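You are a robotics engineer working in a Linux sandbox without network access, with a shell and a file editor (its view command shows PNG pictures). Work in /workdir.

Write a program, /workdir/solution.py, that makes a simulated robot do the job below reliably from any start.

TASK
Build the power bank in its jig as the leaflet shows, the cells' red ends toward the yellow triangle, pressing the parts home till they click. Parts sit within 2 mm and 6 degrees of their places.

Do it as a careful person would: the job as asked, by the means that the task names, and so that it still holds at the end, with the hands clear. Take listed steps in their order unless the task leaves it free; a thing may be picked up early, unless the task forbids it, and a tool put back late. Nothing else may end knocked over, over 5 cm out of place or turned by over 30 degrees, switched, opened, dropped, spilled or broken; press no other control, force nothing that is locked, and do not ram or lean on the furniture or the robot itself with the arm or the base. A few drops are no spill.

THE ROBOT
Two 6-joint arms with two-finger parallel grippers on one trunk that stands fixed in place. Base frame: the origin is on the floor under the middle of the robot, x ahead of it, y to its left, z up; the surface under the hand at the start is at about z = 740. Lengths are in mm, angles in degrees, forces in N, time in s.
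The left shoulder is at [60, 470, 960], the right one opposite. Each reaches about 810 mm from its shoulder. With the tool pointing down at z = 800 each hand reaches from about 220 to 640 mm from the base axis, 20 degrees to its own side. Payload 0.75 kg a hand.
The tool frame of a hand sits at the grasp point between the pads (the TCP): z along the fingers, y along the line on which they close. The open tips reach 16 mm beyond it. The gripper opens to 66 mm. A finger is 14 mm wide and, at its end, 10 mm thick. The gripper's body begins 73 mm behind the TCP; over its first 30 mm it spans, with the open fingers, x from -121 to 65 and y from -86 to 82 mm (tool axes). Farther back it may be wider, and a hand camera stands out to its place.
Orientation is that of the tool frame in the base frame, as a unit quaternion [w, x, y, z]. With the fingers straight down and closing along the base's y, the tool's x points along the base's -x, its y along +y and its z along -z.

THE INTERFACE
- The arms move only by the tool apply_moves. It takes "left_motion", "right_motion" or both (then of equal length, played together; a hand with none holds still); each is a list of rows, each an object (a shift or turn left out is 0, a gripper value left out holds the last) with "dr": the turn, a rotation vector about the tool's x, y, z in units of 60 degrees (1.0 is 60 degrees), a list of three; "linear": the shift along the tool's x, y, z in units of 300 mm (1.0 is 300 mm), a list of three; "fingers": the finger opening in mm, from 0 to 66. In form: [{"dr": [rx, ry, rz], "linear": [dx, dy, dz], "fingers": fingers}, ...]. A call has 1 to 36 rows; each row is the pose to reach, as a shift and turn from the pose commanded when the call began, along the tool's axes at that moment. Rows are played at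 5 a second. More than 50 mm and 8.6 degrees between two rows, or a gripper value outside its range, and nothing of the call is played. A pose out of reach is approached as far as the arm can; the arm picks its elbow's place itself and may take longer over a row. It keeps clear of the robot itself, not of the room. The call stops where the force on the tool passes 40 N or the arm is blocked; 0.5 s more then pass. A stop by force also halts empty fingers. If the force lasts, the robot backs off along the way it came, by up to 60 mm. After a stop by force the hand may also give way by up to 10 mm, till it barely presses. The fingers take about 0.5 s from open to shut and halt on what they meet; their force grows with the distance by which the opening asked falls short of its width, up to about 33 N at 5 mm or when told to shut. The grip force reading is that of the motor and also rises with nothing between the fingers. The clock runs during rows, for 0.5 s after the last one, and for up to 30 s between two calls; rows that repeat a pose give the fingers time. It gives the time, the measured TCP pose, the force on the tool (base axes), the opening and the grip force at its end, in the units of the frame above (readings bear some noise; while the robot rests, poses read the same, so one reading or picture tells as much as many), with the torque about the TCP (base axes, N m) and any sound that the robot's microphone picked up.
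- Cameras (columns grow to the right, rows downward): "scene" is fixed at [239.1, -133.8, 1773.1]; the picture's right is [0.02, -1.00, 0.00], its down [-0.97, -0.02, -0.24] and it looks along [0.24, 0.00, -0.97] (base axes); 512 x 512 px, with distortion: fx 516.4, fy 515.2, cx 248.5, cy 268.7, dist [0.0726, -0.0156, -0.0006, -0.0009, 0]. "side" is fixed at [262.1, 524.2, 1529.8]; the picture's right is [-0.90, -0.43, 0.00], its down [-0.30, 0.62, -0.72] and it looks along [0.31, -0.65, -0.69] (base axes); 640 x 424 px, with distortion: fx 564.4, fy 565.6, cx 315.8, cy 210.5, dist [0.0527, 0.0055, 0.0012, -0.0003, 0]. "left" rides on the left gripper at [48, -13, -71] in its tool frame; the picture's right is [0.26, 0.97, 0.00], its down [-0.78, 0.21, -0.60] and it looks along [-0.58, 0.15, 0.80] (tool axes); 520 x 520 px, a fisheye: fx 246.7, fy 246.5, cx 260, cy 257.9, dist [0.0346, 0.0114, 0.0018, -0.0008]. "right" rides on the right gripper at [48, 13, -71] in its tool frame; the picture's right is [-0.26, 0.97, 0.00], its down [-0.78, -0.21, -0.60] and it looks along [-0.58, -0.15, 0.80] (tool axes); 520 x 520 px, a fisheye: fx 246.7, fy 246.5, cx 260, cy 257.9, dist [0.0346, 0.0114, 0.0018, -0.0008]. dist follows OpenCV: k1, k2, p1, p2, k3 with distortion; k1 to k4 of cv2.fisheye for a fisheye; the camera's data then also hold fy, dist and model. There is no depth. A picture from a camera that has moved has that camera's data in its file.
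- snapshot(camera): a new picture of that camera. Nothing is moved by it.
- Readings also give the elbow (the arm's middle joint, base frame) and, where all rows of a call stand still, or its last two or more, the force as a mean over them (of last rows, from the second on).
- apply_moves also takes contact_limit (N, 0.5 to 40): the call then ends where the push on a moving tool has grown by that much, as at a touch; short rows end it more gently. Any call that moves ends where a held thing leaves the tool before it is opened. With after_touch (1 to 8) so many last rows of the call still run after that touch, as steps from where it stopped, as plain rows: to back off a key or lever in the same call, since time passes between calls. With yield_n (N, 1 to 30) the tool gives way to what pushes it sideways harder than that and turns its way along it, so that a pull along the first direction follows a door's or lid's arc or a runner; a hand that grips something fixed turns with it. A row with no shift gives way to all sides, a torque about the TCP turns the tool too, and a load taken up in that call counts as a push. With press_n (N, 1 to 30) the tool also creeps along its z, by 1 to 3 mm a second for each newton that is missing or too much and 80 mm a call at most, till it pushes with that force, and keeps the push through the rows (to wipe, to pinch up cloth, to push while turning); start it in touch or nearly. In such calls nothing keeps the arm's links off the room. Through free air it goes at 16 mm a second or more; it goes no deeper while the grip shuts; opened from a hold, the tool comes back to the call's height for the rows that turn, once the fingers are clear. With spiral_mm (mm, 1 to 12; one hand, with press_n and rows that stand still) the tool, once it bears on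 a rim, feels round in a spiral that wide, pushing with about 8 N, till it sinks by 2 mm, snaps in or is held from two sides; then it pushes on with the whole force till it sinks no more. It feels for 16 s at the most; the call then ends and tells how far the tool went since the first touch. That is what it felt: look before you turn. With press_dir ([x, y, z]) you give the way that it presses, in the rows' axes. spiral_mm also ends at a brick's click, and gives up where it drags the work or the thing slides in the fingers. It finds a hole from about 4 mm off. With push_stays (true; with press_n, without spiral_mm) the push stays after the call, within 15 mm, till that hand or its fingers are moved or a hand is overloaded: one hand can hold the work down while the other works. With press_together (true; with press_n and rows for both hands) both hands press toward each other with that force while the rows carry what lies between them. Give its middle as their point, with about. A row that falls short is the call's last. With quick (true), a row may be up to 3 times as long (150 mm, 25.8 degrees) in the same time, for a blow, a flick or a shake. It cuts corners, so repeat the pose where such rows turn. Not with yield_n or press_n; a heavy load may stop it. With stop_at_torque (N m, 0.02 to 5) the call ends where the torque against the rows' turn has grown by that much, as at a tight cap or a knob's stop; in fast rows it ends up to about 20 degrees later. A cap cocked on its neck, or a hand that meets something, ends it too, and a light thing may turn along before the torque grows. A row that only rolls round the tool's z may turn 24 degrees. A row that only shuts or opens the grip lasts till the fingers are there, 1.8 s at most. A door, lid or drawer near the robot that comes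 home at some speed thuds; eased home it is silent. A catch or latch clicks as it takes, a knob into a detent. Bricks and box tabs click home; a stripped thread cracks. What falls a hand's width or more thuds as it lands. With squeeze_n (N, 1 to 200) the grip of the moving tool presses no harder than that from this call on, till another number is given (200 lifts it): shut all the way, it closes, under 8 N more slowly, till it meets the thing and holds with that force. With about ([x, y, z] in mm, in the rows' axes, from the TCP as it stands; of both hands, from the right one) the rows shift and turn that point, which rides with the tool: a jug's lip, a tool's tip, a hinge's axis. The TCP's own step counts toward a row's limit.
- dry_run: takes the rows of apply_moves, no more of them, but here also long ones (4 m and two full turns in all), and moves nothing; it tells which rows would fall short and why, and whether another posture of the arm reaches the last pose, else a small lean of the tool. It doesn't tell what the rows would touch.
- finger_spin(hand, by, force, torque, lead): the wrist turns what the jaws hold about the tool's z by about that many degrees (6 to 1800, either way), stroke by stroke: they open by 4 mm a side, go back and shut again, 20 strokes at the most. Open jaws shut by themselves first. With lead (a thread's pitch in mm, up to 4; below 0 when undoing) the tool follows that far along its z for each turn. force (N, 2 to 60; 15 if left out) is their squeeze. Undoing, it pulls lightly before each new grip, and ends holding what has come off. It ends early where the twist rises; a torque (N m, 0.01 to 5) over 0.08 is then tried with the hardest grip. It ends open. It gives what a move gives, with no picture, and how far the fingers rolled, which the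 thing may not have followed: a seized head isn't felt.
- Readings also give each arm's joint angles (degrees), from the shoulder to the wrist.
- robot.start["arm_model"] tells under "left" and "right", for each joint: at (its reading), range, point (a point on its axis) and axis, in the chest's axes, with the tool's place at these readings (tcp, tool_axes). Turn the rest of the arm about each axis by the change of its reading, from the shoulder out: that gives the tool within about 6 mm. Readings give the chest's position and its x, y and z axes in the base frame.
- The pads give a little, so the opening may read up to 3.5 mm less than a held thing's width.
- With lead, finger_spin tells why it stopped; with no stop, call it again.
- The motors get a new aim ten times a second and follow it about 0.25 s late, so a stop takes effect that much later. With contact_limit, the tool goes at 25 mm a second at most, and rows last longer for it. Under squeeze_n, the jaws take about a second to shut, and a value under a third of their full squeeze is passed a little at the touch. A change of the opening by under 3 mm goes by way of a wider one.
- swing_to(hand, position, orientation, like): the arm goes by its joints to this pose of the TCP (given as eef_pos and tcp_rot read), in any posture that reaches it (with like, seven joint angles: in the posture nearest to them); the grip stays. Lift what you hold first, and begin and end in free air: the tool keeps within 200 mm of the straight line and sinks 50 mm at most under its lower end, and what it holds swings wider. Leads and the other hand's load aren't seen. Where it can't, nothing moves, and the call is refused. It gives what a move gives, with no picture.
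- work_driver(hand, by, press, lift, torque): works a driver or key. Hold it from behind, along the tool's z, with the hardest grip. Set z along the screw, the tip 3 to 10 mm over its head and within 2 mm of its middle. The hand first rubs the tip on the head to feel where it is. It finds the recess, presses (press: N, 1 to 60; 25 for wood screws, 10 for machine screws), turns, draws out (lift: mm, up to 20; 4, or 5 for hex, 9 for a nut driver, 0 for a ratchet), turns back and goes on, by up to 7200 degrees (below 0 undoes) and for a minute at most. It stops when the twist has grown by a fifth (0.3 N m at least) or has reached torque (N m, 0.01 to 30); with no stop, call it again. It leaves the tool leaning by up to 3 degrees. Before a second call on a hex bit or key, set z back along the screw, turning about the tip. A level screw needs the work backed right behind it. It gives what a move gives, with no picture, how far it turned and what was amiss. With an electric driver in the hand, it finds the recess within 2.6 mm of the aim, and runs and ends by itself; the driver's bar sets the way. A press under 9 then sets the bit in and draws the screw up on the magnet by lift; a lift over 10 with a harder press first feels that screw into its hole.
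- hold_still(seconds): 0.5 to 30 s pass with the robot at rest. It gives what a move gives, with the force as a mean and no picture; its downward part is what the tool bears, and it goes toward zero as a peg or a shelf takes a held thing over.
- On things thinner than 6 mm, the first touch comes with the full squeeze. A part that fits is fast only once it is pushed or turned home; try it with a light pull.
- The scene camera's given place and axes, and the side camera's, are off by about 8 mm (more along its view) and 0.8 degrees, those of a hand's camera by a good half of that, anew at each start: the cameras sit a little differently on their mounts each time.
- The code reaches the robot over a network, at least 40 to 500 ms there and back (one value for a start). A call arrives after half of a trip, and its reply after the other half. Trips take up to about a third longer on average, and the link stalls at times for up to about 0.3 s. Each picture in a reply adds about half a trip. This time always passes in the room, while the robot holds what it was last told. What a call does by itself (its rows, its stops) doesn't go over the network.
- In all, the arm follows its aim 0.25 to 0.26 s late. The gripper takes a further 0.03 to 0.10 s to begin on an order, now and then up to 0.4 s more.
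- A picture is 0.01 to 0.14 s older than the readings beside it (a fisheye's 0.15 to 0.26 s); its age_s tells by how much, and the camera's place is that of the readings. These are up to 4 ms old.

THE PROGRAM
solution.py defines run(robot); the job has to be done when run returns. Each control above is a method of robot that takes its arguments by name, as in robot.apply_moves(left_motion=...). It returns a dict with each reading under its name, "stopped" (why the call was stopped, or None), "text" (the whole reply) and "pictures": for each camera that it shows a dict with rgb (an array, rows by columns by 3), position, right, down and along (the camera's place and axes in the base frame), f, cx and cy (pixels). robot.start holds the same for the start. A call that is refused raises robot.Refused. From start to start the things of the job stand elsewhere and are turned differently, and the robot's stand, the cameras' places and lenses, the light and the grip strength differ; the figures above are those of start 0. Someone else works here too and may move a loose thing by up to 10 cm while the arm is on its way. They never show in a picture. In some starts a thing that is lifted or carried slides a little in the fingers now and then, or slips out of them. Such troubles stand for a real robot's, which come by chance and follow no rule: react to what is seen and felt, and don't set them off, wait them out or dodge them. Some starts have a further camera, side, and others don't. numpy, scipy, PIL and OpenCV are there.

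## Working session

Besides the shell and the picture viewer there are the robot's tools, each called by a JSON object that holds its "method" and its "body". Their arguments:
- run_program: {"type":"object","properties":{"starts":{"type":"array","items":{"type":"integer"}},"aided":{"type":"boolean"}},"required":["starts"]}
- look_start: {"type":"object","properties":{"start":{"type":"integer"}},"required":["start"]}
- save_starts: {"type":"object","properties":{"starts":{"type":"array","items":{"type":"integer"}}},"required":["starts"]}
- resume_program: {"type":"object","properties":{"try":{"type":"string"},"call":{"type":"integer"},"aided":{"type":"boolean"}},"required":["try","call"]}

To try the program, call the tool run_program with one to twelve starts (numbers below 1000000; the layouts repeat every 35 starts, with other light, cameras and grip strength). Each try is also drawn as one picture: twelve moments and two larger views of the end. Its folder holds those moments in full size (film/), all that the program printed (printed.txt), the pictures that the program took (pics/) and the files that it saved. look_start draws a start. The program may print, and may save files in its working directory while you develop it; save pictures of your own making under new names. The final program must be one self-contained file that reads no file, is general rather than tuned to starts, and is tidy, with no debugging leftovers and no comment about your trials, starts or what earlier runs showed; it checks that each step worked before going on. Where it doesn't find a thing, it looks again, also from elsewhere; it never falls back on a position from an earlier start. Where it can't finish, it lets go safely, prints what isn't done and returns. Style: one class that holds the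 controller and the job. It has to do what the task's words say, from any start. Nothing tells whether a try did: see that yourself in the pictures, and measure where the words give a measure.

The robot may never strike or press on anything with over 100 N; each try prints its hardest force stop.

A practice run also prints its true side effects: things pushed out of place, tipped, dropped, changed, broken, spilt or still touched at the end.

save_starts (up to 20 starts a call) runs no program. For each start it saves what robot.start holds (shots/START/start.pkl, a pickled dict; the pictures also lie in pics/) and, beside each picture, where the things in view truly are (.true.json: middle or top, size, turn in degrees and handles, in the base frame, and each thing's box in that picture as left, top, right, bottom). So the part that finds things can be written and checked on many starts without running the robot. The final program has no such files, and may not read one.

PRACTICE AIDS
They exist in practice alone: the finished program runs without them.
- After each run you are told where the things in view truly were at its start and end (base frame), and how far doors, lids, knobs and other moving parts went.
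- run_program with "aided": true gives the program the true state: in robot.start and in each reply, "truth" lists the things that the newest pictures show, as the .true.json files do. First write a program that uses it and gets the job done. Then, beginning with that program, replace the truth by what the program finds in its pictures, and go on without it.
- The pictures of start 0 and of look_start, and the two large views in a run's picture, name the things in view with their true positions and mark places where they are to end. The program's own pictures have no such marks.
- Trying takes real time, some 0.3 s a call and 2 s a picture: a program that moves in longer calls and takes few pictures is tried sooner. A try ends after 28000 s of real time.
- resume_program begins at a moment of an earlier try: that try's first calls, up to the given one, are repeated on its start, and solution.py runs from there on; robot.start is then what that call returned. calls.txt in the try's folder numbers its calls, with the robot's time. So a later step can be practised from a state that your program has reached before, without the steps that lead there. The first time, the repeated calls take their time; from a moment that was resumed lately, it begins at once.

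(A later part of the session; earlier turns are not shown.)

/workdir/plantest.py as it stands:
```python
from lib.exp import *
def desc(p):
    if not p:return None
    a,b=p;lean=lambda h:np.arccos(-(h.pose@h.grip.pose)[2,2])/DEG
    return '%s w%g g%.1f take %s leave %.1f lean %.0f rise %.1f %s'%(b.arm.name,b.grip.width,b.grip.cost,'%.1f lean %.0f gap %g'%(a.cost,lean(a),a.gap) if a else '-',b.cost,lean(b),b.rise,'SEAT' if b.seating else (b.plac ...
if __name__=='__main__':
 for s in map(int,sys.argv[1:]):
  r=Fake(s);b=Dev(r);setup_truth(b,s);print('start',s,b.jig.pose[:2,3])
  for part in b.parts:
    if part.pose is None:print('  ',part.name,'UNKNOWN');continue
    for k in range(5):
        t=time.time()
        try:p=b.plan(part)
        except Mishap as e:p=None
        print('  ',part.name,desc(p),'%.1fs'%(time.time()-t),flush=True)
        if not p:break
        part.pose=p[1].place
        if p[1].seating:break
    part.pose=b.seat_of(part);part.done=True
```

```bash
cd /workdir; cat src/j_* src/l_*
```

```text
    # ---------------------------------------------------------------- planning

    def strain(self, arm, tools):
        """What tool poses cost for their lean; endless where the arm cannot work."""
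        shape_, tools = tools.shape[:-2], tools.reshape(-1, 4, 4)
        lean = np.arccos(np.clip(-tools[:, 2, 2], -1, 1)) / DEG
        chosen = np.flatnonzero((lean < 52) & ((tools[:, 2] @ HAND_ENDS.T).min(1) > TABLE + 4))
        farther = tools[chosen]
        farther[:, :2, 3] += 7 * unit(farther[:, :2, 3] - arm.shoulder[:2])
        joints = self.solve(arm, farther)
        usable = within_reach(joints) & self.reaches(arm, shift(z=40) @ tools[chosen])
        costs = np.full(len(tools), np.inf)
        costs[chosen[usable]] = ((lean[chosen] / 12) ** 2 + np.maximum(np.abs(joints[:, 5]) - 140, 0) / 10)[usable]
        return costs.reshape(shape_)

    def doubt(self, arm, tool):
        """What a tool pose costs for being like those that have been tried in this step already."""
        gaps = [np.abs(pose - tool)[:3] / (0.5, 0.5, 0.5, 12) for other, pose in self.step.tried if other is arm]
        return sum(4 / (1 + (gap ** 2).sum()) for gap in gaps)

    def hold(self, arm, grip, poses, strains, relief, rest=None):
        """The cheapest way to have a part in a grip: which of its twin poses, the opening and the height.

        In its seat, where it will lie at rest above its pose, the part may be let go from higher up.
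        """
        seating = rest is not None
        best = Record(cost=np.inf)
        for index in np.argsort(strains):
            if strains[index] >= best.cost:
                break
            tool = poses[index] @ grip.pose
            bulk, shut = hand_overlap(relief, tool), finger_overlap(relief, tool, grip.width)
            burden = strains[index] + self.doubt(arm, tool)
            for play, cost in ((10, 0), (6, 0.3), (2.5, 0.8)) if seating else ((16, 0), (9, 0.7), (4, 2.5)):
                gap = min(grip.width + play, 66)
                depths = np.maximum(finger_overlap(relief, tool, gap), shut)
                if seating:
                    rise = max(depths[0] + 0.3, bulk, 0)
                    cost += burden + 0.4 * rise + 1.5 * max(rise - rest - 3.5, 0) if rise < 15 else np.inf
                else:
                    rise = 0
                    cost += burden + np.clip(depths + 0.3, 0, 1) @ (12, 3, 1) if bulk < 0 else np.inf
                    cost += np.inf if depths[0] > 1.5 else 0
                if cost < best.cost:
                    best = Record(cost=cost, arm=arm, grip=grip, pose=poses[index], gap=gap, rise=rise, seating=seating)
        return best

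    def free_spots(self, part, relief, stances):
        """Poses in which a part can be set down on level ground between the arms."""
        heights, model = relief[2][::4, ::4], part.model
        x, y = CORNER[:, None, None] + 4 * GRAIN * np.indices(heights.shape)
        room = sum(cv2.distanceTransform((np.abs(heights - level) < 0.3).astype(np.uint8), cv2.DIST_L2, 5)
                   for level in (TABLE, TABLE + 5)) * 4 * GRAIN
        room = np.minimum(room, x - self.tray.pose[0, 3] + TRAY.high[0])
        beyond = np.max([np.hypot(x - arm.shoulder[0], y - arm.shoulder[1]) for arm in self.arms], 0) - 575
        cost = np.where(room > 7, (np.maximum(beyond, 0) / 40) ** 2 + np.maximum(25 - room, 0) / 6, np.inf)
        foot, spots = skin(model.corners, 2.5), []
        for index in range(14):
            cell = np.unravel_index(cost.argmin(), cost.shape)
            cost[np.hypot(x - x[cell], y - y[cell]) < (16 if index < 8 else 70)] = np.inf
            for stance, yaw in product(stances, range(0, 360, 30)):
                pose = standing(model, shift(x[cell], y[cell]) @ turn(z=yaw) @ stance, heights[cell])
                points = apply(pose, foot)
                if height_at(relief[2], points).max() - 0.3 < heights[cell] < height_at(relief[0], points).min() + 0.3:
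                    spots.append(pose)
        return spots

    def route(self, part, spots, relief):
        """The cost and the first two holds of the cheapest way to a part's seat, by way of any of some spots.

        The costs of taking the part at each place, and of leaving it there, begin as bounds
        and are worked out only where the cheapest route leads.
        """
        sort, holder = part.kind, self.holder(part)
        grips_ = sort.grips + [part.grip] * bool(holder)
        ways, places = list(product(self.arms, grips_)), [part.pose, self.seat_of(part)] + spots
        tilts = (0, 9, -9) if len(sort.stances) > 2 else (0,)
        twins, upright = np.vstack([sort.twins @ turn(y=tilt) for tilt in tilts]), len(sort.twins)
        tools = twins @ np.array([grip.pose for grip in grips_])[:, None]
        strains = np.array([np.vstack([self.strain(arm, place @ tools) for arm in self.arms]) for place in places])
        strains[1] *= 2
        strains[..., upright:] += 6
        strains[:2, :, upright:] = np.inf
        shares = np.array([grip.cost / 2 for _, grip in ways])
        costs = np.array([strains[..., :upright].min(2), strains.min(2)]) + shares
        costs[0, 1] = costs[1, 0] = np.inf
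        holds = {}
        if holder:
            way = (1 + (holder is self.right)) * len(grips_) - 1
            costs[0, 0], holds[0, 0, way] = np.where(np.arange(len(ways)) == way, 0, np.inf), None
        for _ in range(1500):
            total, steps = cheapest_route(*costs)
            fresh = [step for step in steps if step not in holds]
            if not fresh:
                return Record(cost=total, holds=[holds[step] for step in steps[:2]],
                              least=costs[0, 0].min() + costs[1, 1].min() + DETOUR_COST)
            for leaving, place, way in fresh:
                count = len(twins) if leaving else upright
                hold = self.hold(*ways[way], places[place] @ twins, strains[place, way, :count], relief,
                                 sort.rest if place == 1 else None)
                hold.place = places[place]
                holds[leaving, place, way], costs[leaving, place, way] = hold, hold.cost + shares[way]
        return Record(cost=np.inf, holds=[], least=np.inf)

    def plan(self, part):
        """The holds at both ends of a part's next move: to its seat, or to a spot from which it is seated better."""
        relief = relief_of(self.scenery(part))
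        best = self.route(part, [], relief)
        if not best.cost < best.least + DETOUR_COST:
            stances = part.kind.stances if part.pose[2, 2] < 0.7 and len(part.kind.stances) > 2 else part.kind.stances[:1]
            best = min(best, self.route(part, self.free_spots(part, relief, stances), relief), key=lambda route: route.cost)
        return best.holds

    def turning_hold(self, part):
        """A hold askew across a part that cannot be taken as it lies; closing the fingers turns it."""
        model, relief, best = part.model, relief_of(self.scenery(part)), Record(cost=np.inf)
        length = int(np.argmax(model.high - model.low))
        along = shift(*part.pose[:3, 3]) @ turn(z=np.arctan2(part.pose[1, length], part.pose[0, length]) / DEG)
        extent = np.ptp(apply(inverse(along) @ part.pose, model.corners), axis=0)
        for skew, place in product((25, -25, 40, -40, 55, -55), (0, 0.25, -0.25)):
            width = extent[1] / np.cos(skew * DEG) + 14 * np.tan(abs(skew) * DEG)
            if width > 61:
                continue
            for grip in grips(width, skew, (place * extent[0], 0, 0), min(extent[2] / 3.6, 5), corner=1):
                grip.pose = inverse(part.pose) @ along @ grip.pose
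                for arm in self.arms:
                    hold = self.hold(arm, grip, part.pose[None], self.strain(arm, part.pose @ grip.pose[None]), relief)
                    hold.cost += abs(skew) / 20 + 8 * abs(place)
                    best = min(best, hold, key=lambda option: option.cost)
        if np.isinf(best.cost):
            raise Mishap(f"the {part.name} lies where the hands cannot take it")
        return best

    def effort(self, part, pose, relief):
        """The least cost of taking a part in a pose."""
        poses, least = pose @ part.kind.twins, np.inf
        for arm, grip in product(self.arms, part.kind.grips):
            if grip.cost < least:
                hold = self.hold(arm, grip, poses, self.strain(arm, poses @ grip.pose), relief)
                least = min(least, grip.cost + hold.cost)
        return least

    def choose_among_equals(self, part):
        """Lets a step use that one of the loose parts of its kind which is easiest to take."""
        equals = [other for other in self.parts if other.kind is part.kind and not other.done and other.pose is not None]
        if len(equals) > 1:
            other = min(equals, key=lambda one: self.effort(one, one.pose, relief_of(self.scenery(one))))
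            part.pose, other.pose, part.last_seen, other.last_seen = other.pose, part.pose, other.last_seen, part.last_seen

    def fingertip(self, ways, pose, relief):
        """Of some ways to touch a part in a pose with shut fingers, the best one and the arm for it."""
        tools = pose @ [way.pose for way in ways]
        clutter = np.array([np.clip(finger_overlap(relief, tool, 0) + 0.3, 0, 1) @ (60, 12, 2)
                            + 1000 * (hand_overlap(relief, tool) > 0) for tool in tools])
        costs = np.array([self.strain(arm, tools) + clutter + 2 * arm.parked + [self.doubt(arm, tool) for tool in tools]
                          + np.abs(self.solve(arm, tools)[:, 5] - arm.joints[5]) / 200 for arm in self.arms])
        side, index = np.unravel_index(costs.argmin(), costs.shape)
        return Record(cost=costs.min(), arm=self.arms[side], pose=tools[index], touch=ways[index].touch)

    # ----------------------------------------------------------------- the job

    def recover(self):
        """Draws the hands up after a mishap, without what they have lost or what has clicked home."""
        for arm in self.arms:
            if self.has_dropped(arm) or arm.held and self.clicked:
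                arm.held.pose = self.hand(arm) @ arm.held.in_hand
                self.lose(arm.held)
                arm.held = None
                with suppress(Mishap):
                    self.set_gap(arm, min(arm.gap + 5, 66))
            if not arm.parked:
                with suppress(Mishap):
                    self.play(arm, [joint_angles(arm.shoulder, self.above(arm, arm.command))])
                self.synchronise(arm)

    def lies_in_seat(self, part):
        aside, above = apart(part.kind, part.pose, self.seat_of(part))
        return not self.holder(part) and (aside < 4 and above < 14 if part.kind.press else aside < 2 and above < 2)

    def advance(self, part):
        """Does the next thing that a part needs; tells whether it is built in."""
        if part.pose is None:
            self.find(part)
        if not self.lies_in_seat(part):
            self.step.presses = 0
            self.carry(part)
        elif not part.kind.press:
            return True
        elif self.step.presses < 2:
            self.press_home(part)
        else:
            self.turn_over(part)
            self.carry(part)
            self.step.presses = 0
        return False

    def build_in(self, part):
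        """Brings a part to its seat and presses it home, whatever happens on the way."""
        self.step, checked, trouble = new_step(), 0, "it does not go home"
        self.choose_among_equals(part)
        for _ in range(24):
            try:
                if self.step.mishaps >= checked + 2 and not self.holder(part):
                    checked = self.step.mishaps
                    self.take_stock()
                if self.advance(part):
                    part.pose = self.bedded(part)
                    return
            except Mishap as mishap:
                self.step.mishaps, trouble = self.step.mishaps + 1, mishap
                self.recover()
            if self.clicked and not self.holder(part):
                part.pose = self.seat_of(part)
                return
        raise Mishap(f"the {part.name} is not built in: {trouble}")

    def bedded(self, shell):
        """The pose of the lower shell, taken to lie flat in the jig."""
        seat = self.seat_of(shell)
        return seat @ twist(untwist(inverse(seat) @ shell.pose) * (1, 1, 0, 0, 0, 1))

    def finish(self):
        """Lets go of whatever is held and takes the hands away."""
        self.recover()
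        for arm in self.arms:
            with suppress(Mishap):
                if arm.held:
                    self.put_aside(arm)
            with suppress(Mishap):
                self.park(arm)

    def run(self):
        try:
            self.prepare()
            self.take_stock()
            for part in self.parts:
                self.build_in(part)
                part.done = True
        except (Mishap, self.robot.Refused) as mishap:
            print(f"Stopped: {mishap}.")
        self.finish()
        missing = [part.name for part in self.parts if not part.done]
        print("Not built in: " + ", ".join(missing) + "." if missing else "The power bank is built.")


def run(robot):
    PowerBankBuilder(robot).run()
```

```bash
cd /workdir; cat src/k_*
```

```text
    # ---------------------------------------------------------------- handling

    def refit(self, part, views, sigma, search=0.0):
        """Corrects a part's pose by pictures; tells how well it matches them."""
        found = fit(views, [body(part.model, part.pose)], self.scenery(part), shift(*part.pose[:3, 3]), sigma, search,
                    (8, 5, 3, 2) if search else (5, 3, 2))
        if found.score > POOR_MATCH:
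            part.pose = found.motion @ part.pose
        return found.score

    def track(self, part, views, sigma, search=0.0):
        """Makes sure that a loose part lies about where it is thought to."""
        part.last_seen = part.pose
        for view in views:
            self.aim_view(view)
        score = self.refit(part, views, sigma, search)
        if score < SURE_MATCH:
            found = self.locate(part, views, part.pose)
            better = max(score + 0.1 + 0.07 * self.step.mishaps, POOR_MATCH)
            if found.score > better and not same_room(part.model, found.pose, part.pose):
                part.pose, score = found.pose, 0
        if score < POOR_MATCH:
            self.lose(part)
            raise Mishap(f"the {part.name} is not where it was")
        if part.model is CELL:
            part.pose = red_end_first(views, part.pose)

    def has_dropped(self, arm):
        return arm.held and arm.gap < arm.held.grip.width - 3.5

    def refit_held(self, arm, view):
        """Corrects the place of a part in the fingers; tells whether it has slid far from its grip."""
        part, tool = arm.held, self.hand(arm)
        if self.has_dropped(arm):
            raise Mishap(f"the {part.name} has slipped out")
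        group, others, handle = [body(part.model, part.pose)], self.scenery(part), tool @ shift(*part.grip.touch)
        best = fit([view], group, others, handle, spread(0.7, 0.2, 0.5, 0.4, 1.5, 0.6), 0, (5, 3, 2))
        if best.score < SURE_MATCH:
            starts = np.vstack([np.diag(spread(4, 0, 3, 0, 10, 0))[[0, 2, 4]] * sign for sign in (1, -1, 2, -2)])
            trials = [fit([view], group, others, handle, spread(6, 0.4, 4, 1.5, 15, 3), 0, (7, 4, 3, 2), start) for start in starts]
            other = max(trials, key=lambda trial: (trial.score - 0.3) * trial.count)
            best = other if other.score > best.score + 0.12 else best
        if best.score > POOR_MATCH:
            part.pose = best.motion @ part.pose
            part.in_hand = inverse(tool) @ part.pose
        slide = untwist(shift(*-part.grip.touch) @ part.in_hand @ part.grip.pose @ shift(*part.grip.touch))
        slid = np.linalg.norm(slide[:3]) > 3 or np.linalg.norm(slide[3:]) > 7 * DEG
        if slid:
            part.grip = Record(**dict(vars(part.grip), pose=inverse(part.in_hand)))
        return slid

    def seat_of(self, part):
        """Where a part belongs."""
        shell = self.parts[0]
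        if part is shell or not shell.done:
            return self.jig.pose @ shift(z=BED) @ part.seat
        return shell.pose @ inverse(shell.seat) @ part.seat

    def refit_assembly(self, view, point):
        """Corrects the pose of the jig, as seen near a point, and that of what is built so far in it."""
        built = [part for part in self.parts if part.done]
        for things, sigma in (([self.jig] + built, spread(1, 1, 1, 0.3, 0.3, 0.3)), (built, spread(0.2, 0.2, 0.01, 0.01, 0.01, 0.1))):
            if things:
                found = fit([view], [body(thing.model, thing.pose) for thing in things], self.scenery(*things), shift(*point),
                            sigma, 0, (4, 3, 2), rigid=things is not built)
                for thing in things:
                    thing.pose = found.motion @ thing.pose if found.score > POOR_MATCH else thing.pose

    def close_on(self, part, hold):
        """Brings the fingers around a part and shuts them; does nothing more if the part has moved."""
        arm, grip = hold.arm, hold.grip
        twin, planned, views = inverse(part.pose) @ hold.pose, part.pose, []
        self.take_turn(arm)
        for height, gap, sigma, search in ((40, max(hold.gap, 50), spread(4, 4, 0.5, 2, 2, 5), 6),
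                                           (14, hold.gap, spread(1.5, 1.5, 0.4, 1, 1, 2), 0)):
            self.travel(arm, shift(z=height) @ part.pose @ twin @ grip.pose, gap)
            views.append(self.look(arm))
            part.pose = self.grounded(part, part.pose)
            self.track(part, views, keeping_level(part.pose, sigma), search)
            twin = min(part.kind.twins @ twin, key=lambda turned: np.abs((part.pose @ turned - hold.pose)[:3, :3]).sum())
            if max(apart(part.kind, part.pose, planned)) > 7 or not self.reaches(arm, shift(z=14) @ part.pose @ twin @ grip.pose):
                return False
        part.pose = part.pose @ twin
        self.step.tried.append((arm, part.pose @ grip.pose))
        if self.settle(arm, part.pose @ grip.pose, grip.touch, 0.7) > 3:
            self.lose(part)
            raise Mishap(f"the fingers do not get around the {part.name}")
        self.set_gap(arm, 0, squeeze_n=part.kind.squeeze)
        return True

    def pick(self, part, hold):
        """Takes a part and lifts it; tells whether it is held as planned."""
        arm, grip = hold.arm, hold.grip
        if not self.close_on(part, hold):
            return False
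        if abs(arm.gap - grip.width + 0.8) > 2.5:
            self.set_gap(arm, hold.gap)
            self.lose(part)
            raise Mishap(f"the fingers missed the {part.name}")
        contact = shift(*grip.touch)
        slip = untwist(inverse(self.hand(arm) @ contact) @ part.pose @ grip.pose @ contact) * (1, 0, 1, 0, 1, 0)
        arm.held, part.grip = part, grip
        part.in_hand = contact @ twist(slip) @ inverse(grip.pose @ contact)
        self.move(arm, shift(z=25) @ self.hand(arm), stride=6)
        return not self.refit_held(arm, self.look(arm))

    def release(self, arm, gap):
        """Opens the fingers a little, draws them up and opens them wide."""
        if arm.held:
            arm.held.pose, arm.held = self.hand(arm) @ arm.held.in_hand, None
        self.set_gap(arm, gap)
        self.move(arm, shift(z=28) @ self.hand(arm), stride=5)
        self.set_gap(arm, 60)

    def set_down(self, part, hold):
        arm, tilted = hold.arm, abs(part.pose[2, 2] - hold.place[2, 2]) > 0.5
        self.travel(arm, shift(z=14) @ hold.pose @ inverse(part.in_hand))
        if self.refit_held(arm, self.look(arm)):
            return
        goal = hold.pose @ inverse(part.in_hand)
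        self.move(arm, shift(z=5) @ goal, stride=2)
        self.move(arm, shift(z=-1.2) @ goal, stride=1, free=False)
        if self.miss(arm, goal, hold.grip.touch)[2] > 1:
            self.move(arm, shift(z=-3) @ goal, stride=1, free=False)
        if self.miss(arm, goal, hold.grip.touch)[2] > 5:
            self.step.tried.append((arm, goal))
            raise Mishap(f"the {part.name} cannot be set down")
        self.release(arm, hold.gap)
        part.pose = shift(*(part.pose - hold.pose)[:2, 3]) @ hold.place
        if tilted:
            self.lose(part)
        else:
            self.track(part, [self.look(arm)], spread(3, 3, 0.5, 0.2, 0.2, 5), 5)

    def work_in(self, arm, goal, low):
        """Takes a held part past the rim of its seat and down to a height; goal gives the tool's pose for a height."""
        part = arm.held
        height, foot = part.kind.rim, apply(part.in_hand, (0, 0, part.model.low[2]))
        self.move(arm, goal(height + 11), stride=3)
        path = self.line(arm, arm.joints, self.solve(arm, goal(height + 2.5)), 1.2)
        self.glide(arm, path + self.line(arm, path[-1], self.solve(arm, goal(height - 2)), 0.8), free=False, holds=1)
        for attempt in range(4):
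            self.wiggle(arm, goal(height - 2), foot, 2 * part.model.high[:2].max(), 2 * attempt + self.step.mishaps)
            if not self.clicked and self.miss(arm, goal(height), foot)[2] < -2.5:
                self.move(arm, goal(low - 0.8), stride=0.8, free=False)
            height = self.miss(arm, goal(0), foot)[2]
            if self.clicked or height < low + 2:
                break

    def turn_over(self, part):
        """Takes a part that does not click to be the other way round, if that cannot be seen."""
        alike = part.kind.alike
        if alike is not None:
            part.pose = part.last_seen = part.pose @ alike
        if alike is not None and self.holder(part):
            part.in_hand, part.grip = part.in_hand @ alike, in_stances([alike], [part.grip])[0]

    def insert(self, part, hold):
        """Puts a held part into its seat. One that may be the wrong way round is pushed home before it is let go."""
        arm, sort, touch = hold.arm, part.kind, hold.grip.touch
        twin, low = inverse(self.seat_of(part)) @ hold.pose, max(hold.rise, sort.rest)
        foot = apply(self.seat_of(part), skin(part.model.corners, 2))
        entry = sort.rim or max(overlap(relief_of(self.scenery(part))[1:2], foot)[0] + 1.5, low, sort.rest + 2.5)

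        def goal(height):
            return shift(z=height) @ self.seat_of(part) @ twin @ inverse(part.in_hand)

        for height in (entry + 15, entry + (7 if sort.rim else 3)):
            self.travel(arm, goal(height))
            view = self.look(arm)
            if self.refit_held(arm, view):
                return
            self.refit_assembly(view, self.seat_of(part)[:3, 3])
        self.step.tried.append((arm, goal(0)))
        clicks = self.step.clicks
        if sort.rim:
            self.work_in(arm, goal, low)
        else:
            self.settle(arm, goal(entry), touch, 0.45)
            if not self.clicked:
                self.move(arm, goal(low - 0.8), stride=0.8, free=False)
        blocked = self.miss(arm, goal(low), touch)[2] > 3.5
        on_trial = not blocked and sort.alike is not None and hold.rise < 0.5 and self.step.refusals < 4
        if on_trial and not self.clicked:
            self.bear_down(arm, goal(0), touch, 16)
            self.move(arm, self.hand(arm), free=False)
        if (blocked or on_trial) and self.step.clicks <= clicks:
            self.move(arm, goal(entry + 10), stride=1.5)
            self.step.refusals += on_trial
            if on_trial and self.step.refusals % 2 == 0:
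                self.turn_over(part)
            raise Mishap(f"the {part.name} does not go in")
        self.release(arm, hold.gap)
        if not self.clicked:
            view = self.look(arm)
            self.refit_assembly(view, self.seat_of(part)[:3, 3])
            part.pose = shift(z=sort.rest) @ self.seat_of(part)
            self.track(part, [view], spread(1, 1, 1.5, 1, 1, 2))

    def roll_free(self, part):
        """Rolls a cell under the fingertips, away from what it lies against or nearer; tells whether there was a way."""
        relief, options = relief_of(self.scenery(part)), []
        level = shift(*part.pose[:3, 3]) @ turn(z=heading(part.pose))
        for side in (1, -1):
            ways = [way for x, yaw in product((0, 10, -10, 20, -20), range(0, 180, 30))
                    for way in grips(0, yaw, (x, -5 * side, 9), 0, corner=1, pitches=(0, 20, 30, 40, 46, 51))]
            rolled = level @ shift(y=10 * side)
            if overlap(relief[:1], apply(rolled, skin(box(-30, 30, -4, 4, -8, 0), 2)))[0] < 1:
                touch = self.fingertip(ways, level, relief)
                effort = min(self.effort(part, rolled, relief), 60 + np.linalg.norm(rolled[:2, 3] - MIDDLE) / 10)
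                options.append((touch.cost + effort, touch, side))
        cost, touch, side = min(options, key=lambda option: option[0], default=(np.inf, None, None))
        if cost > 160:
            return False
        self.take_turn(touch.arm)
        self.travel(touch.arm, shift(z=25) @ touch.pose, 50)
        self.track(part, [self.look(touch.arm)], spread(4, 4, 0.5, 0.2, 0.2, 4), 6)
        touch.pose = shift(*(part.pose - level)[:3, 3]) @ touch.pose
        self.lose(part)
        self.reach_down(touch, -2.5)
        self.move(touch.arm, shift(*(20 * side * level[:3, 1] - 2.5 * UP)) @ touch.pose, stride=1.5, free=False)
        self.release(touch.arm, 0)
        return True

    def turn_free(self, part):
        """Turns a part by shutting the fingers askew on it, and draws it in if it lies far out."""
        hold = self.turning_hold(part)
        if self.close_on(part, hold):
            away = part.pose[:2, 3] - hold.arm.shoulder[:2]
            draw = shift(*(-25 * unit(away)), 2)
            ground = overlap(relief_of(self.scenery(part))[2:3], apply(draw @ part.pose, skin(part.model.corners, 3)))
            if np.linalg.norm(away) > 660 and ground[0] < 0:
                self.move(hold.arm, draw @ self.hand(hold.arm), stride=2, free=False)
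                part.pose = draw @ part.pose
            self.release(hold.arm, hold.gap)
            self.lose(part)

    def carry(self, part):
        """Makes the next move with a part: to its seat, to a better spot, or only so that it can be taken."""
        holds = self.plan(part)
        if not holds and self.holder(part):
            self.put_aside(self.holder(part))
        elif not holds:
            if part.model is not CELL or not self.roll_free(part):
                self.turn_free(part)
        elif self.holder(part) or self.pick(part, holds[0]):
            (self.insert if holds[1].seating else self.set_down)(part, holds[1])

    def put_aside(self, arm):
        """Lowers a held part onto free ground, turned as it is, and lets it go."""
        part = arm.held
        relief = relief_of(self.scenery(part))
        for spot in self.free_spots(part, relief, FLAT[:1]):
            pose = standing(part.model, shift(*(spot - part.pose)[:2, 3]) @ part.pose, height_at(relief[0], spot[:3, 3]))
            tool = pose @ inverse(part.in_hand)
            tool = shift(z=max(finger_overlap(relief, tool, arm.gap)[1], hand_overlap(relief, tool), 0)) @ tool
            if self.reaches(arm, tool):
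                self.travel(arm, shift(z=10) @ tool)
                self.move(arm, tool, stride=2, free=False)
                break
        self.release(arm, min(arm.gap + 8, 66))
        self.lose(part)

    def reach_down(self, touch, height):
        """Brings shut fingers straight down to a height over the pose of a touch."""
        self.take_turn(touch.arm)
        self.travel(touch.arm, shift(z=height + 15) @ touch.pose, 0)
        self.settle(touch.arm, shift(z=height + 5) @ touch.pose, touch.touch, 0.8)
        self.move(touch.arm, shift(z=height) @ touch.pose, stride=1, free=False)

    def press(self, part):
        """Presses on a part that lies in its seat till it clicks; tells how high above the seat it is left."""
        ways = [way for yaw in (0, 45, 90, 135) for way in grips(0, yaw, part.kind.press, 0, corner=1)]
        sort, seat = part.kind, self.seat_of(part)
        touch = self.fingertip(ways, seat, relief_of(self.scenery(part)))
        if np.isinf(touch.cost):
            raise Mishap(f"the {part.name} cannot be pressed")
        arm, height = touch.arm, np.clip((part.pose - seat)[2, 3], sort.rest, 12)
        self.step.tried.append((arm, touch.pose))
        if not part.done:
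            self.lose(part)
        self.reach_down(touch, height - 1)
        self.bear_down(arm, touch.pose, touch.touch, sort.force)
        height = self.miss(arm, touch.pose, touch.touch)[2]
        if not self.clicked and height > sort.rest + 1.5:
            self.wiggle(arm, shift(z=height - 1) @ touch.pose, touch.touch, 60, self.step.presses)
            self.bear_down(arm, touch.pose, touch.touch, sort.force)
            height = self.miss(arm, touch.pose, touch.touch)[2]
        self.move(arm, shift(z=28) @ touch.pose, stride=5)
        return height

    def press_home(self, part):
        """Presses a part, and the last ones before it if one has come out. A part that has sunk a long way is home."""
        self.step.presses += 1
        height = self.press(part)
        for other in [other for other in self.parts if other.done and other.kind.press][:-4:-1]:
            if self.step.popped and not self.clicked:
                self.press(other)
        if -3 < height < part.kind.rest - 5:
            self.step.clicks = 1
```

```bash
cd /workdir; cat src/i_*
```

```text
    # ------------------------------------------------------------------- sight

    def scenery(self, *without):
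        """The bodies of all things whose place is known."""
        things = [thing for thing in [self.jig, self.tray] + self.parts
                  if thing.pose is not None and not any(thing is other for other in without)]
        fixed = [body(CRADLES, self.tray.pose), body(DESK, np.eye(4))]
        return [body(thing.model, thing.pose) for thing in things] + self.obstacles + fixed

    def aim_view(self, view):
        """Gives a hand camera's picture the pose that the calibration has for it."""
        arm = view.arm
        tool = self.hand(arm, view.joints)
        view.pose = tool @ camera_mount(arm.side, self.state[arm.slots])
        view.fingers = finger_bodies(tool, view.gap)
        if arm.held:
            arm.held.pose = tool @ arm.held.in_hand

    def snapshot(self, arm):
        view = view_of(self.note(self.robot.snapshot(camera=arm.name))["pictures"][arm.name])
        rows, columns = np.indices(view.usable.shape)
        view.usable[(np.hypot(columns - view.centre[0], rows - view.centre[1]) > 285) | (rows > 450)] = 0
        view.arm, view.joints, view.gap = arm, arm.joints, arm.gap
        self.aim_view(view)
        return view

    def landmark_pose(self, landmark, state):
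        x, y, yaw = state[landmark.slots]
        return shift(x, y, TABLE) @ turn(z=yaw)

    def learn(self, view, found, predict, floor):
        """Kalman update by a fit; predict gives the fitted thing in the camera's frame for a state."""
        handle = inverse(view.pose) @ found.handle @ twist(found.step)
        seen = inverse(view.pose) @ found.motion @ view.pose @ predict(self.state)
        damping = np.linalg.inv(np.eye(6) + found.information * floor ** 2)
        information, pull = damping @ found.information, damping @ found.pull
        prior, state = np.linalg.inv(self.covariance), self.state.copy()

        def offset(values):
            return untwist(inverse(handle) @ predict(values) @ inverse(seen) @ handle)

        for _ in range(2):
            now = offset(state)
            slopes = np.array([offset(state + step) - now for step in np.eye(len(state)) * 0.01]).T / 0.01
            covariance = np.linalg.inv(prior + slopes.T @ information @ slopes)
            state = state + covariance @ (slopes.T @ (pull - information @ now) - prior @ (state - self.state))
        self.state, self.covariance = state, (covariance + covariance.T) / 2
        self.place_landmarks()

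    def place_landmarks(self):
        """Puts the jig and the parts board where the calibration has them; the parts go along."""
        for landmark in (self.jig, self.tray):
            pose = self.landmark_pose(landmark, self.state)
            for part in self.parts:
                if part.pose is not None and part.done == (landmark is self.jig):
                    part.pose = pose @ inverse(landmark.pose) @ part.pose
            landmark.pose = pose

    def calibrate_mount(self, arm, views):
        """Finds where the camera sits from the fingers, which stay sharp in the mean of several pictures."""
        def mount(state):
            return camera_mount(arm.side, state[arm.slots])

        view = Record(**vars(views[0]))
        view.tones, view.pose, view.fingers = np.mean([v.tones for v in views], 0), mount(self.state), []
        fingers = finger_bodies(np.eye(4), np.mean([v.gap for v in views]))
        trials = [fit([view], fingers[:2], fingers[2:] + [body(BACKDROP, np.eye(4))], shift(z=TIP),
                      spread(5, 5, 5, 0.5, 0.5, 0.5), 12, (8, 5, 3, 2), np.r_[depth * view.pose[:3, 2], 0, 0, 0])
                  for depth in (0, -5, 5, -10, 10)]
        found = max(trials, key=lambda trial: trial.score)
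        if found.score > 0.8:
            self.learn(view, found, lambda state: inverse(mount(state)), spread(0.12, 0.12, 0.2, 0.4, 0.4, 0.3))
        return found.score > 0.8

    def register(self, arm, view, landmark, guess=np.eye(4)):
        """Fits the jig or the parts board in a picture and refines the calibration by it."""
        group = [body(landmark.model, guess @ landmark.pose)]
        others = [body(thing.model, guess @ thing.pose) for thing in self.scenery(landmark)]
        edges = outline(view, group, others)
        if edges.weight.sum() < 50:
            return False
        handle = shift(*np.average(edges.points, 0, np.linalg.norm(edges.points - view.pose[:3, 3], axis=1) ** -2))
        found = fit([view], group, others, handle, spread(3, 3, 3, 1, 1, 1), 0, (6, 4, 3, 2), rigid=True)
        if found.score < 0.6:
            return False

        def predict(state):
            camera = self.hand(arm, view.joints, state) @ camera_mount(arm.side, state[arm.slots])
            return inverse(camera) @ self.landmark_pose(landmark, state)

        found.motion = found.motion @ guess
        self.learn(view, found, predict, spread(0.4, 0.4, 0.5, 0.2, 0.2, 0.15))
        self.aim_view(view)
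        return True

    def look(self, arm):
        """A picture of a hand's camera, calibrated by the jig and the parts board in it."""
        self.place_landmarks()
        view = self.snapshot(arm)
        for landmark in (self.jig, self.tray):
            self.register(arm, view, landmark)
        return view

    def viewpoint(self, arm, point, yaw, offset=(0, 0, 0)):
        """A tool pose that has a point at an offset, turned by yaw and leaning no more than the reach asks."""
        outward = turn(z=np.arctan2(*(point - arm.shoulder)[1::-1]) / DEG)
        for lean in range(0, 45, 5):
            pose = shift(*point) @ outward @ turn(y=-lean) @ inverse(outward) @ turn(z=yaw) @ DOWN
            pose = pose @ inverse(shift(*offset))
            if np.isfinite(self.strain(arm, pose)):
                return pose
        return None

    def overview(self, camera="scene"):
        """A picture of a fixed camera with both arms out of the way; what has changed since its first is marked."""
        if camera not in self.robot.start["pictures"]:
            raise Mishap(f"there is no {camera} camera")
        for arm in self.arms:
            self.park(arm)
        view = view_of(self.robot.snapshot(camera=camera)["pictures"][camera])
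        change = cv2.GaussianBlur(view.tones - self.first_tones.setdefault(camera, view.tones), None, 1.5)
        view.novelty = np.clip(np.linalg.norm(change, axis=-1) / 6, 1, 3)
        if self.calibrated:
            self.align(view)
        return view

    def find_fixtures(self, view):
        """Finds the jig and the parts board, up to the error in the camera's place, which both share."""
        stocked = [body(KINDS[name].model, stand_of(name)) for name in STANDS]
        for landmark, extras in ((self.tray, stocked), (self.jig, [])):
            score, pose = spot_fixture(view, [body(landmark.model, np.eye(4))] + extras)
            if score < 0.55:
                raise Mishap(f"the {landmark.name} is not to be seen")
            others = [body(thing.model, pose @ thing.pose) for thing in extras] + [body(DESK, np.eye(4))]
            pose = fit([view], [body(landmark.model, pose)], others, pose, spread(5, 5, 0.1, 0.1, 0.1, 3), 0,
                       (4, 3, 2), rigid=True).motion @ pose
            self.state[landmark.slots] = *pose[:2, 3], heading(pose)
            landmark.pose = self.landmark_pose(landmark, self.state)
        x, y = (self.jig.pose - self.tray.pose)[:2, 3] * DEG
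        shared = np.array([[1, 0, -y], [0, 1, x], [0, 0, 1], [1, 0, 0], [0, 1, 0], [0, 0, 1]]) * (15, 15, 1.5)
        self.covariance[30:, 30:] = shared @ shared.T + np.diag([2, 2, 0.7] * 2) ** 2
        for part in self.parts:
            if part.name in STANDS:
                part.pose = self.tray.pose @ stand_of(part.name)

    def calibrate(self, arm, views, landmarks):
        """Calibrates an arm by its pictures; tells in how many of them the first landmark was found."""
        for first in (1, 0):
            self.calibrate_mount(arm, views[first::2])
        found = 0
        for view in views:
            for landmark in landmarks:
                self.aim_view(view)
                guess = rough_fit(view, self.scenery()) if found < 4 else np.eye(4)
                found += self.register(arm, view, landmark, guess) and landmark is landmarks[0]
        return found

    def survey(self, arm, landmarks, stops):
        """Calibrates an arm from several stops, each an offset from the first landmark and a yaw."""
        self.take_turn(arm)
        for turned in (0, 25):
            views = []
            for *offset, yaw in stops:
                pose = self.viewpoint(arm, landmarks[0].pose[:3, 3] + offset, yaw - np.sign(yaw + 1) * turned)
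                if pose is not None:
                    self.travel(arm, pose, (66, 24)[len(views) % 2])
                    views.append(self.snapshot(arm))
            if len(views) > 1 and self.calibrate(arm, views, landmarks) > 2:
                return
        raise Mishap(f"the {arm.name} camera does not find the {landmarks[0].name}")

    def align(self, view):
        """Corrects the pose of a fixed camera by the jig and the parts board."""
        group = [body(landmark.model, landmark.pose) for landmark in (self.jig, self.tray)]
        found = fit([view], group, self.scenery(self.jig, self.tray), view.pose, spread(8, 8, 12, 1, 1, 1.5), 40,
                    (4, 3, 2), rigid=True)
        view.pose = inverse(found.motion) @ view.pose
        return found.score

    def map_obstacles(self, view):
        self.obstacles = []
        grid = level_grid(shift(self.tray.pose[0, 3] + 130, self.tray.pose[1, 3], TABLE + 2), 580, 1100, 2)
        self.obstacles = obstacles_in(plan_view(view, self.scenery(), grid))

    def prepare(self):
        """Finds the jig and the parts board, calibrates both arms and maps what stands around."""
        for arm in self.arms:
            self.synchronise(arm)
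        view = self.overview()
        try:
            self.find_fixtures(view)
        except Mishap:
            view = self.overview("side")
            self.find_fixtures(view)
        self.map_obstacles(view)
        self.survey(self.left, (self.jig, self.tray), LEFT_STOPS)
        self.survey(self.right, (self.tray, self.jig), RIGHT_STOPS)
        self.calibrated = True
        self.map_obstacles(self.overview())

    # ----------------------------------------------------------- finding parts

    def lookouts(self, place):
        """Two arms with tool poses from which to see a place from different sides, best across its x axis."""
        point, options = place[:3, 3], []
        relief = [np.maximum(heights, TABLE + 24) for heights in relief_of(self.scenery())]
        for arm, yaw in product(self.arms, range(0, 360, 30)):
            pose = self.viewpoint(arm, point, yaw, (-15, 0, 45))
            if pose is not None:
                rise = max(finger_overlap(relief, pose, 66)[2] + 12, hand_overlap(relief, pose) + 5, 0)
                pose = shift(z=rise) @ pose
                sight = unit((pose @ camera_mount(arm.side, self.state[arm.slots]))[:3, 3] - point)
                cost = 0.15 * self.strain(arm, pose) + rise / 20 + 0.3 * arm.parked + abs(self.solve(arm, pose)[5] - arm.joints[5]) / 1000
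                options.append(Record(arm=arm, pose=pose, sight=sight, cost=cost))
        options = [option for option in options if np.isfinite(option.cost)]

        def cost_of(pair):
            first, second = pair
            between = first.sight - second.sight
            return (1.1 * first.cost + second.cost + 2 * (first.arm is not second.arm)
                    - 3 * abs(between @ place[:3, 0]) - 3 * np.linalg.norm(between))

        return min(product(options, options), key=cost_of, default=())

    def locate(self, part, views, place):
        """The best fit of a part near a place, whichever way it lies there; its last pose is favoured."""
        model, others = part.model, self.scenery(part)
        relief, size = relief_of(others), np.linalg.norm(model.high - model.low)
        level, grain = height_at(relief[0], place[:3, 3]), max(0.8, size / 70)
        grid = level_grid(shift(*place[:2, 3], min(level, TABLE + 45)), size + 75, size + 75, grain)
        plan = plan_view(views[0], others, grid)
        guesses = [(3, pose) for pose in (part.last_seen, self.seat_of(part))
                   if pose is not None and np.hypot(*(pose - place)[:2, 3]) < 25]
        for pose in placings(plan, part.kind, int(25 / grain)):
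            sight = pose[:3, 3] - plan.origin
            rise = min(height_at(relief[0], pose[:3, 3]), TABLE + 45) - grid[0, 0, 2]
            pose = shift(*(sight * rise / sight[2])) @ pose
            tilted, bonus = leaning(model, pose, relief), -4 * (pose[2, 2] < -0.5)
            guesses += [(bonus, pose)] + [(bonus, tilted)] * int(np.abs(apply(tilted - pose, model.corners)).max() > 2)

        def fitted(bonus, pose, sigma):
            found = fit(views, [body(model, pose)], others, shift(*pose[:3, 3]), sigma, 4, (7, 4, 3, 2))
            merit = (found.score - 0.3) * found.count + bonus if found.count else -np.inf
            return Record(merit=merit, bonus=bonus, score=found.score, pose=found.motion @ pose)

        sigma = spread(3, 3, 1.5, 3, 3, 5)
        best = max((fitted(bonus, pose, keeping_level(pose, sigma)) for bonus, pose in guesses), key=lambda found: found.merit)
        tilted = fitted(best.bonus, best.pose, sigma * 2)
        best = tilted if tilted.score > best.score + 0.1 and tilted.merit > best.merit else best
        best.pose = red_end_first(views, best.pose) if model is CELL else self.likelier(part, best.pose)
        return best

    def likelier(self, part, pose):
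        """Of the two poses in which a part looks alike, the one that it has reached with the lesser change.

        A part not seen before stands upright, or has toppled off the edge of the parts board.
        """
        def change(option):
            foot = (0, 0, part.model.low[2])
            if part.last_seen is None:
                return (np.abs(apply(inverse(self.tray.pose) @ option, foot)) - TRAY.high)[:2].max() - 50 * option[2, 2]
            turned = np.linalg.norm((option @ part.kind.twins - part.last_seen)[:, :3, :3], axis=(1, 2)).min()
            return turned + 0.02 * np.linalg.norm(apply(option, foot) - apply(part.last_seen, foot))

        return pose if part.kind.alike is None else min(pose, pose @ part.kind.alike, key=change)

    def grounded(self, part, pose):
        """A pose of a part; if it lies level, it is put exactly on what it nearly stands on."""
        level = pose[2, 3] + 3 - cast(self.scenery(part), pose[:3, 3] + 3 * UP, -UP[None])[0][0]
        rested = standing(part.model, pose, max(level, TABLE))
        return rested if lies_level(pose) and abs(rested[2, 3] - pose[2, 3]) < 2.5 else pose

    def misfit(self, part, pose, view):
        """How badly a part in a pose explains the colours in a picture, against how badly its absence does."""
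        others = self.scenery(part)
        plan = plan_view(view, others, level_grid(shift(*pose[:3, 3]), 200, 200, 1.5))
        colours, owners = rendered([body(part.model, pose)] + others, plan.origin, plan.grid)
        covered = (owners == 0) & plan.visible
        errors = [np.linalg.norm((plan.seen - cv2.GaussianBlur(expected, None, 1)) @ OPPONENT.T, axis=-1)[covered].sum()
                  for expected in (np.where(covered[..., None], colours, plan.expected), plan.expected)]
        return (errors[0] + 1e-6) / (errors[1] + 1e-6)

    def inspect(self, part, place):
        """Looks at a place from two sides and fits a part there."""
        views = []
        for lookout in self.lookouts(place):
            self.take_turn(lookout.arm)
            self.travel(lookout.arm, lookout.pose, 66)
            views.append(self.look(lookout.arm))
        for view in views:
            self.aim_view(view)
        found = self.locate(part, views, place) if views else NOTHING
        if found.merit > 0 and min(self.misfit(part, found.pose, view) for view in views) > 1.25:
            found.merit = min(found.merit / 4, LEAST_MERIT - 1)
        return found

    def places_for(self, part, view):
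        """The places in a picture where a part may lie."""
        grid = level_grid(shift(self.tray.pose[0, 3] + 110, self.tray.pose[1, 3] + 50, TABLE + 11), 600, 760, 1.5)
        return [spot.pose for spot in candidates(plan_view(view, self.scenery(part), grid), part.kind, 3)]

    def searched_places(self, part, view):
        """Where to look for a part: where it was, then where the scene camera and the hands see something like it."""
        if part.last_seen is not None:
            yield part.last_seen
        if view is not None:
            yield from self.places_for(part, view)
        yield from self.places_for(part, self.overview())
        for arm, landmark in ((self.right, self.tray), (self.left, self.jig)):
            for ahead in (-60, 100):
                pose = self.viewpoint(arm, landmark.pose[:3, 3] + (ahead, 0, 200), 0)
                if pose is not None:
                    self.take_turn(arm)
                    self.travel(arm, pose, 66)
                    yield from self.places_for(part, self.look(arm))[:2]

    def find(self, part, view=None):
        """Inspects one place after the other till a part is found."""
        part.pose, best, tried = None, NOTHING, []
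        for place in self.searched_places(part, view):
            if all(np.hypot(*(place - other)[:2, 3]) > 12 for other in tried):
                tried.append(place)
                best = max(best, self.inspect(part, place), key=lambda found: found.merit)
            if best.score > GOOD_MATCH - 0.04 * max(len(tried) - 2, 0) and best.merit > LEAST_MERIT:
                break
        if best.score < POOR_MATCH:
            raise Mishap(f"the {part.name} is not to be found")
        part.pose = part.last_seen = self.grounded(part, best.pose)

    def take_stock(self):
        """Looks over the table and finds the loose parts that have not been seen yet or have moved, large ones first."""
        view = self.overview()
        for part in sorted(self.parts, key=lambda part: -np.prod(part.model.high - part.model.low)):
            if not part.done and (part.pose is None or part.last_seen is None or self.misfit(part, part.pose, view) >= 1):
                self.lose(part)
                self.find(part, view)

    def lose(self, part):
        """Forgets where a part is, except as the first place to look."""
        if part.pose is not None:
            part.pose, part.last_seen = None, part.pose
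```

```bash
cd /workdir; wc -l runs/035_start*/log.txt; cat lib/trace.py; grep -n "button" runs/035_start17/log.txt | head -5
```

```text
   112 runs/035_start11/log.txt
   326 runs/035_start17/log.txt
   607 runs/035_start18/log.txt
   405 runs/035_start19/log.txt
   371 runs/035_start21/log.txt
   353 runs/035_start24/log.txt
   528 runs/035_start26/log.txt
   335 runs/035_start4/log.txt
  3037 total
# traced builder for development runs: everything goes to log.txt
from lib.dev import *
import lib.dev as D, traceback, resource
from plantest import desc
LOG=open('log.txt','w',buffering=1)
_fit=D.fit
def spy_fit(views,group,others,handle,sigma,*a,**k):
    f=_fit(views,group,others,handle,sigma,*a,**k);f.views,f.group,f.others=views,group,others;D.LAST=f;return f
D.fit=spy_fit
class Quiet(Spy):
    clock=0;cap=2900
    def __getattr__(s,k):
        f=getattr(s.r,k)
        def g(**kw):
            if s.clock>s.cap:raise TimeoutError('cap')
            r=f(**kw);s.n+=1;s.last=r;s.clock=r.get('clock',s.clock)
            if r.get('truth') is not None:s.truth=r['truth']
            if r.get('stopped') or r.get('heard'):print('      [%d] %s %s'%(s.n,r.get('stopped') or '',r.get('heard') or ''),file=LOG)
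            return r
        return g
def pose_txt(p):return 'None' if p is None else '(%.1f %.1f %.1f h%.1f up%.2f)'%(*p[:3,3],heading(p),p[2,2])
class Traced(PowerBankBuilder):
    shots=0;keep=True
    def log(s,*a):print('%4d %5.0f'%(s.robot.n,s.robot.clock),*a,file=LOG)
    def picture(s,views,part,pose,tag):
        Traced.shots+=1
        try:
            ims=[draw(v,[body(part.model,pose)],s.scenery(part),n=300) for v in views[-2:]]
            cv2.imwrite('f%03d_%s.jpg'%(Traced.shots,tag),np.hstack(ims))
        except Exception as e:s.log('draw',e)
        return '#%d'%Traced.shots
    def true(s,part):
        T=[t for t in (true_things(s.robot) or []) if t['name']==TRUE_NAME.get(part.name,part.name)] if s.robot.truth else []
        p=part.pose if part.pose is not None else part.last_seen
        if not T:return ''
        t=min(T,key=lambda t:np.linalg.norm(t['centre']-p[:3,3])) if p is not None else T[0]
        return 'TRUE(%g %g %g h%g t%g)'%(*t['centre'],(t['yaw']+270)%360-180,t['tilt'])
    def snapshot(s,arm):
        v=super().snapshot(arm)
        if s.keep:p=s.robot.last['pictures'][arm.name];s.save('snap%04d'%s.robot.n,dict(arm=arm.name,pic=dict(p,rgb=cv2.imencode('.png',p['rgb'])[1])))
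        return v
    def save(s,tag,extra=None):
        ix=lambda p:None if p is None else [i for i,q in enumerate(s.parts) if q is p][0]
        pickle.dump(dict(extra=extra,n=s.robot.n,shots=Traced.shots,state=s.state,cov=s.covariance,jig=s.jig.pose,tray=s.tray.pose,obstacles=s.obstacles,first=s.first_tones if tag.startswith("step") else {},step=dict(vars(s.step),tried=[(a.name,p) for a,p in s.step.tried]),
          arms=[dict(vars(a),held=ix(a.held)) for a in s.arms],parts=[{k:v for k,v in vars(p).items() if k not in('kind','model')} for p in s.parts]),open('ck_%s.pkl'%tag,'wb'))
    def load(s,path):
        d=pickle.load(open(path,'rb'));s.robot.n=d['n'];Traced.shots=d['shots'];s.state,s.covariance=d['state'],d['cov'];s.jig.pose,s.tray.pose=d['jig'],d['tray']
        s.obstacles,s.calibrated,s.first_tones=d['obstacles'],True,d.get('first',{});vars(s.step).update(d.get('step',{}));s.step.tried=[(getattr(s,a),p) for a,p in s.step.tried]
        for o in s.obstacles:o.model.points=np.vstack(o.model.solids)
        s.parts=[Record(**p,kind=KINDS[p['name']],model=KINDS[p['name']].model) for p in d['parts']]
        for a,v in zip(s.arms,d['arms']):vars(a).update(v);a.held=None if v['held'] is None else s.parts[v['held']]
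        return d['extra']
    def overview(s,camera='scene'):
        v=super().overview(camera);s.log('overview',camera)
        if s.keep:s.save('over%04d'%s.robot.n,s.robot.last['pictures'][camera])
        return v
    def calibrate(s,arm,*a):r=super().calibrate(arm,*a);s.log('calibrate',arm.name,r,s.state[arm.slots]);return r
    def map_obstacles(s,v):super().map_obstacles(v);s.log('obstacles',pose_txt(s.jig.pose),pose_txt(s.tray.pose),*['%s-%s'%(o.model.low[:2].round(),o.model.high[:2].round()) for o in s.obstacles])
    def locate(s,part,views,place):
        t=time.process_time();r=super().locate(part,views,place);keep=part.pose;part.pose=r.pose
        s.log('  locate',part.name,'at',place[:2,3].round(),'%.2f m%.0f'%(r.score,r.merit),pose_txt(r.pose),s.true(part),s.picture(views,part,r.pose,'loc') if r.pose is not None else '','%.1fs'%(time.process_time()-t));part.pose=keep;return r
    def refit(s,part,views,*a,**k):
        r=super().refit(part,views,*a,**k);f=D.LAST
        s.log('  refit',part.name,'%.2f %d'%(r,f.count),six(twist(f.step)),pose_txt(part.pose),s.true(part),s.picture(views,part,f.motion@f.group[0].pose,'fit'));return r
    def refit_held(s,arm,view):
        part=arm.held;before=part.in_hand;r=super().refit_held(arm,view);f=D.LAST;c=shift(*part.grip.touch)
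        s.log('  held','%.2f %d'%(f.score,f.count),'gap %.1f'%arm.gap,six(inverse(c)@part.in_hand@inverse(before)@c),'SLID'*int(r),pose_txt(part.pose),s.true(part),s.picture([view],part,part.pose,'held'));return r
    def refit_assembly(s,view,point):
        a=s.seat_of(s.parts[0]),s.parts[0].pose;super().refit_assembly(view,point);f=D.LAST
        s.log('  asm','%.2f %d'%(f.score,f.count),'jig',six(inverse(a[0])@s.seat_of(s.parts[0])),'shell in jig',six(inverse(s.seat_of(s.parts[0]))@s.parts[0].pose)[[0,1,5]] if s.parts[0].done else '')
    def settle(s,arm,pose,point,*a,**k):
        n=s.robot.n;r=super().settle(arm,pose,point,*a,**k);s.log('  settle',s.robot.n-n,s.miss(arm,pose,point));return r
    def plan(s,part):
        t=time.process_time();r=super().plan(part);s.log(' plan',part.name,desc(r),'%.1fs'%(time.process_time()-t));return r
    def push(s,arm,pose,point,force):super().push(arm,pose,point,force);s.log('  push',arm.name,force,s.miss(arm,pose,point),arm.force)
    def wiggle(s,arm,pose,point,*a):
        m=s.miss(arm,pose,point);super().wiggle(arm,pose,point,*a);s.log('  wiggle',m,'->',s.miss(arm,pose,point),arm.force)
    def turn_over(s,part):super().turn_over(part);s.log(' turn_over')
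    def release(s,arm,gap):
        if arm.held:s.log('  release',pose_txt(s.hand(arm)@arm.held.in_hand),'seat',pose_txt(s.seat_of(arm.held)),'gap %.1f'%arm.gap,arm.force)
        super().release(arm,gap)
    def roll_free(s,part):r=super().roll_free(part);s.log(' roll_free',r);return r
    def turning_hold(s,part):r=super().turning_hold(part);s.log(' turning',r.cost,r.grip.width);return r
    def put_aside(s,arm):s.log(' put_aside');super().put_aside(arm)
    def recover(s):
        e=sys.exc_info()[1];s.log('RECOVER',e);super().recover()
    def build_in(s,part):
        if part.done:return
        i=[q is part for q in s.parts].index(True);s.save('step%02d'%i);s.log('STEP',i,part.name,'cpu %.0f mem %d'%(time.process_time(),resource.getrusage(0).ru_maxrss/1024))
        super().build_in(part);s.log('DONE',part.name,s.true(part))
def go(robot,cls=Traced,resume=None):
    robot=Quiet(robot);b=cls(robot)
    if resume:
        b.load(resume);b.note(robot.start)
        b.prepare=lambda:[b.synchronise(a) for a in b.arms]
        if 'step' in resume:
            ts=b.take_stock
            def once():b.take_stock=ts
            b.take_stock=once
    try:b.run()
    except Exception:traceback.print_exc(file=LOG);print('CRASH',traceback.format_exc()[-400:])
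    b.log('END cpu %.0f'%time.process_time())
21: 121   424   locate button at [ 529. -406.] 0.90 m53 (530.0 -409.2 746.2 h40.8 up1.00) TRUE(529 -406 747 h-77 t0) #14 2.9s
194: 391  1180 STEP 7 button cpu 185 mem 220
195: 391  1180  plan button right w9 g0.0 take 0.0 lean 0 gap 25 leave 0.0 lean 1 rise 0.0 SEAT 0.2s
196: 394  1188   refit button 0.90 41 [-0.54 -0.3  -0.03  0.   -0.02  0.08] (529.6 -409.6 747.5 h40.9 up1.00) TRUE(529 -406 747 h-77 t0) #79
197: 396  1191   refit button 0.87 87 [-0.11  0.13 -0.07  0.01 -0.03  0.02] (529.4 -409.6 747.4 h40.9 up1.00) TRUE(529 -406 747 h-77 t0) #80
```

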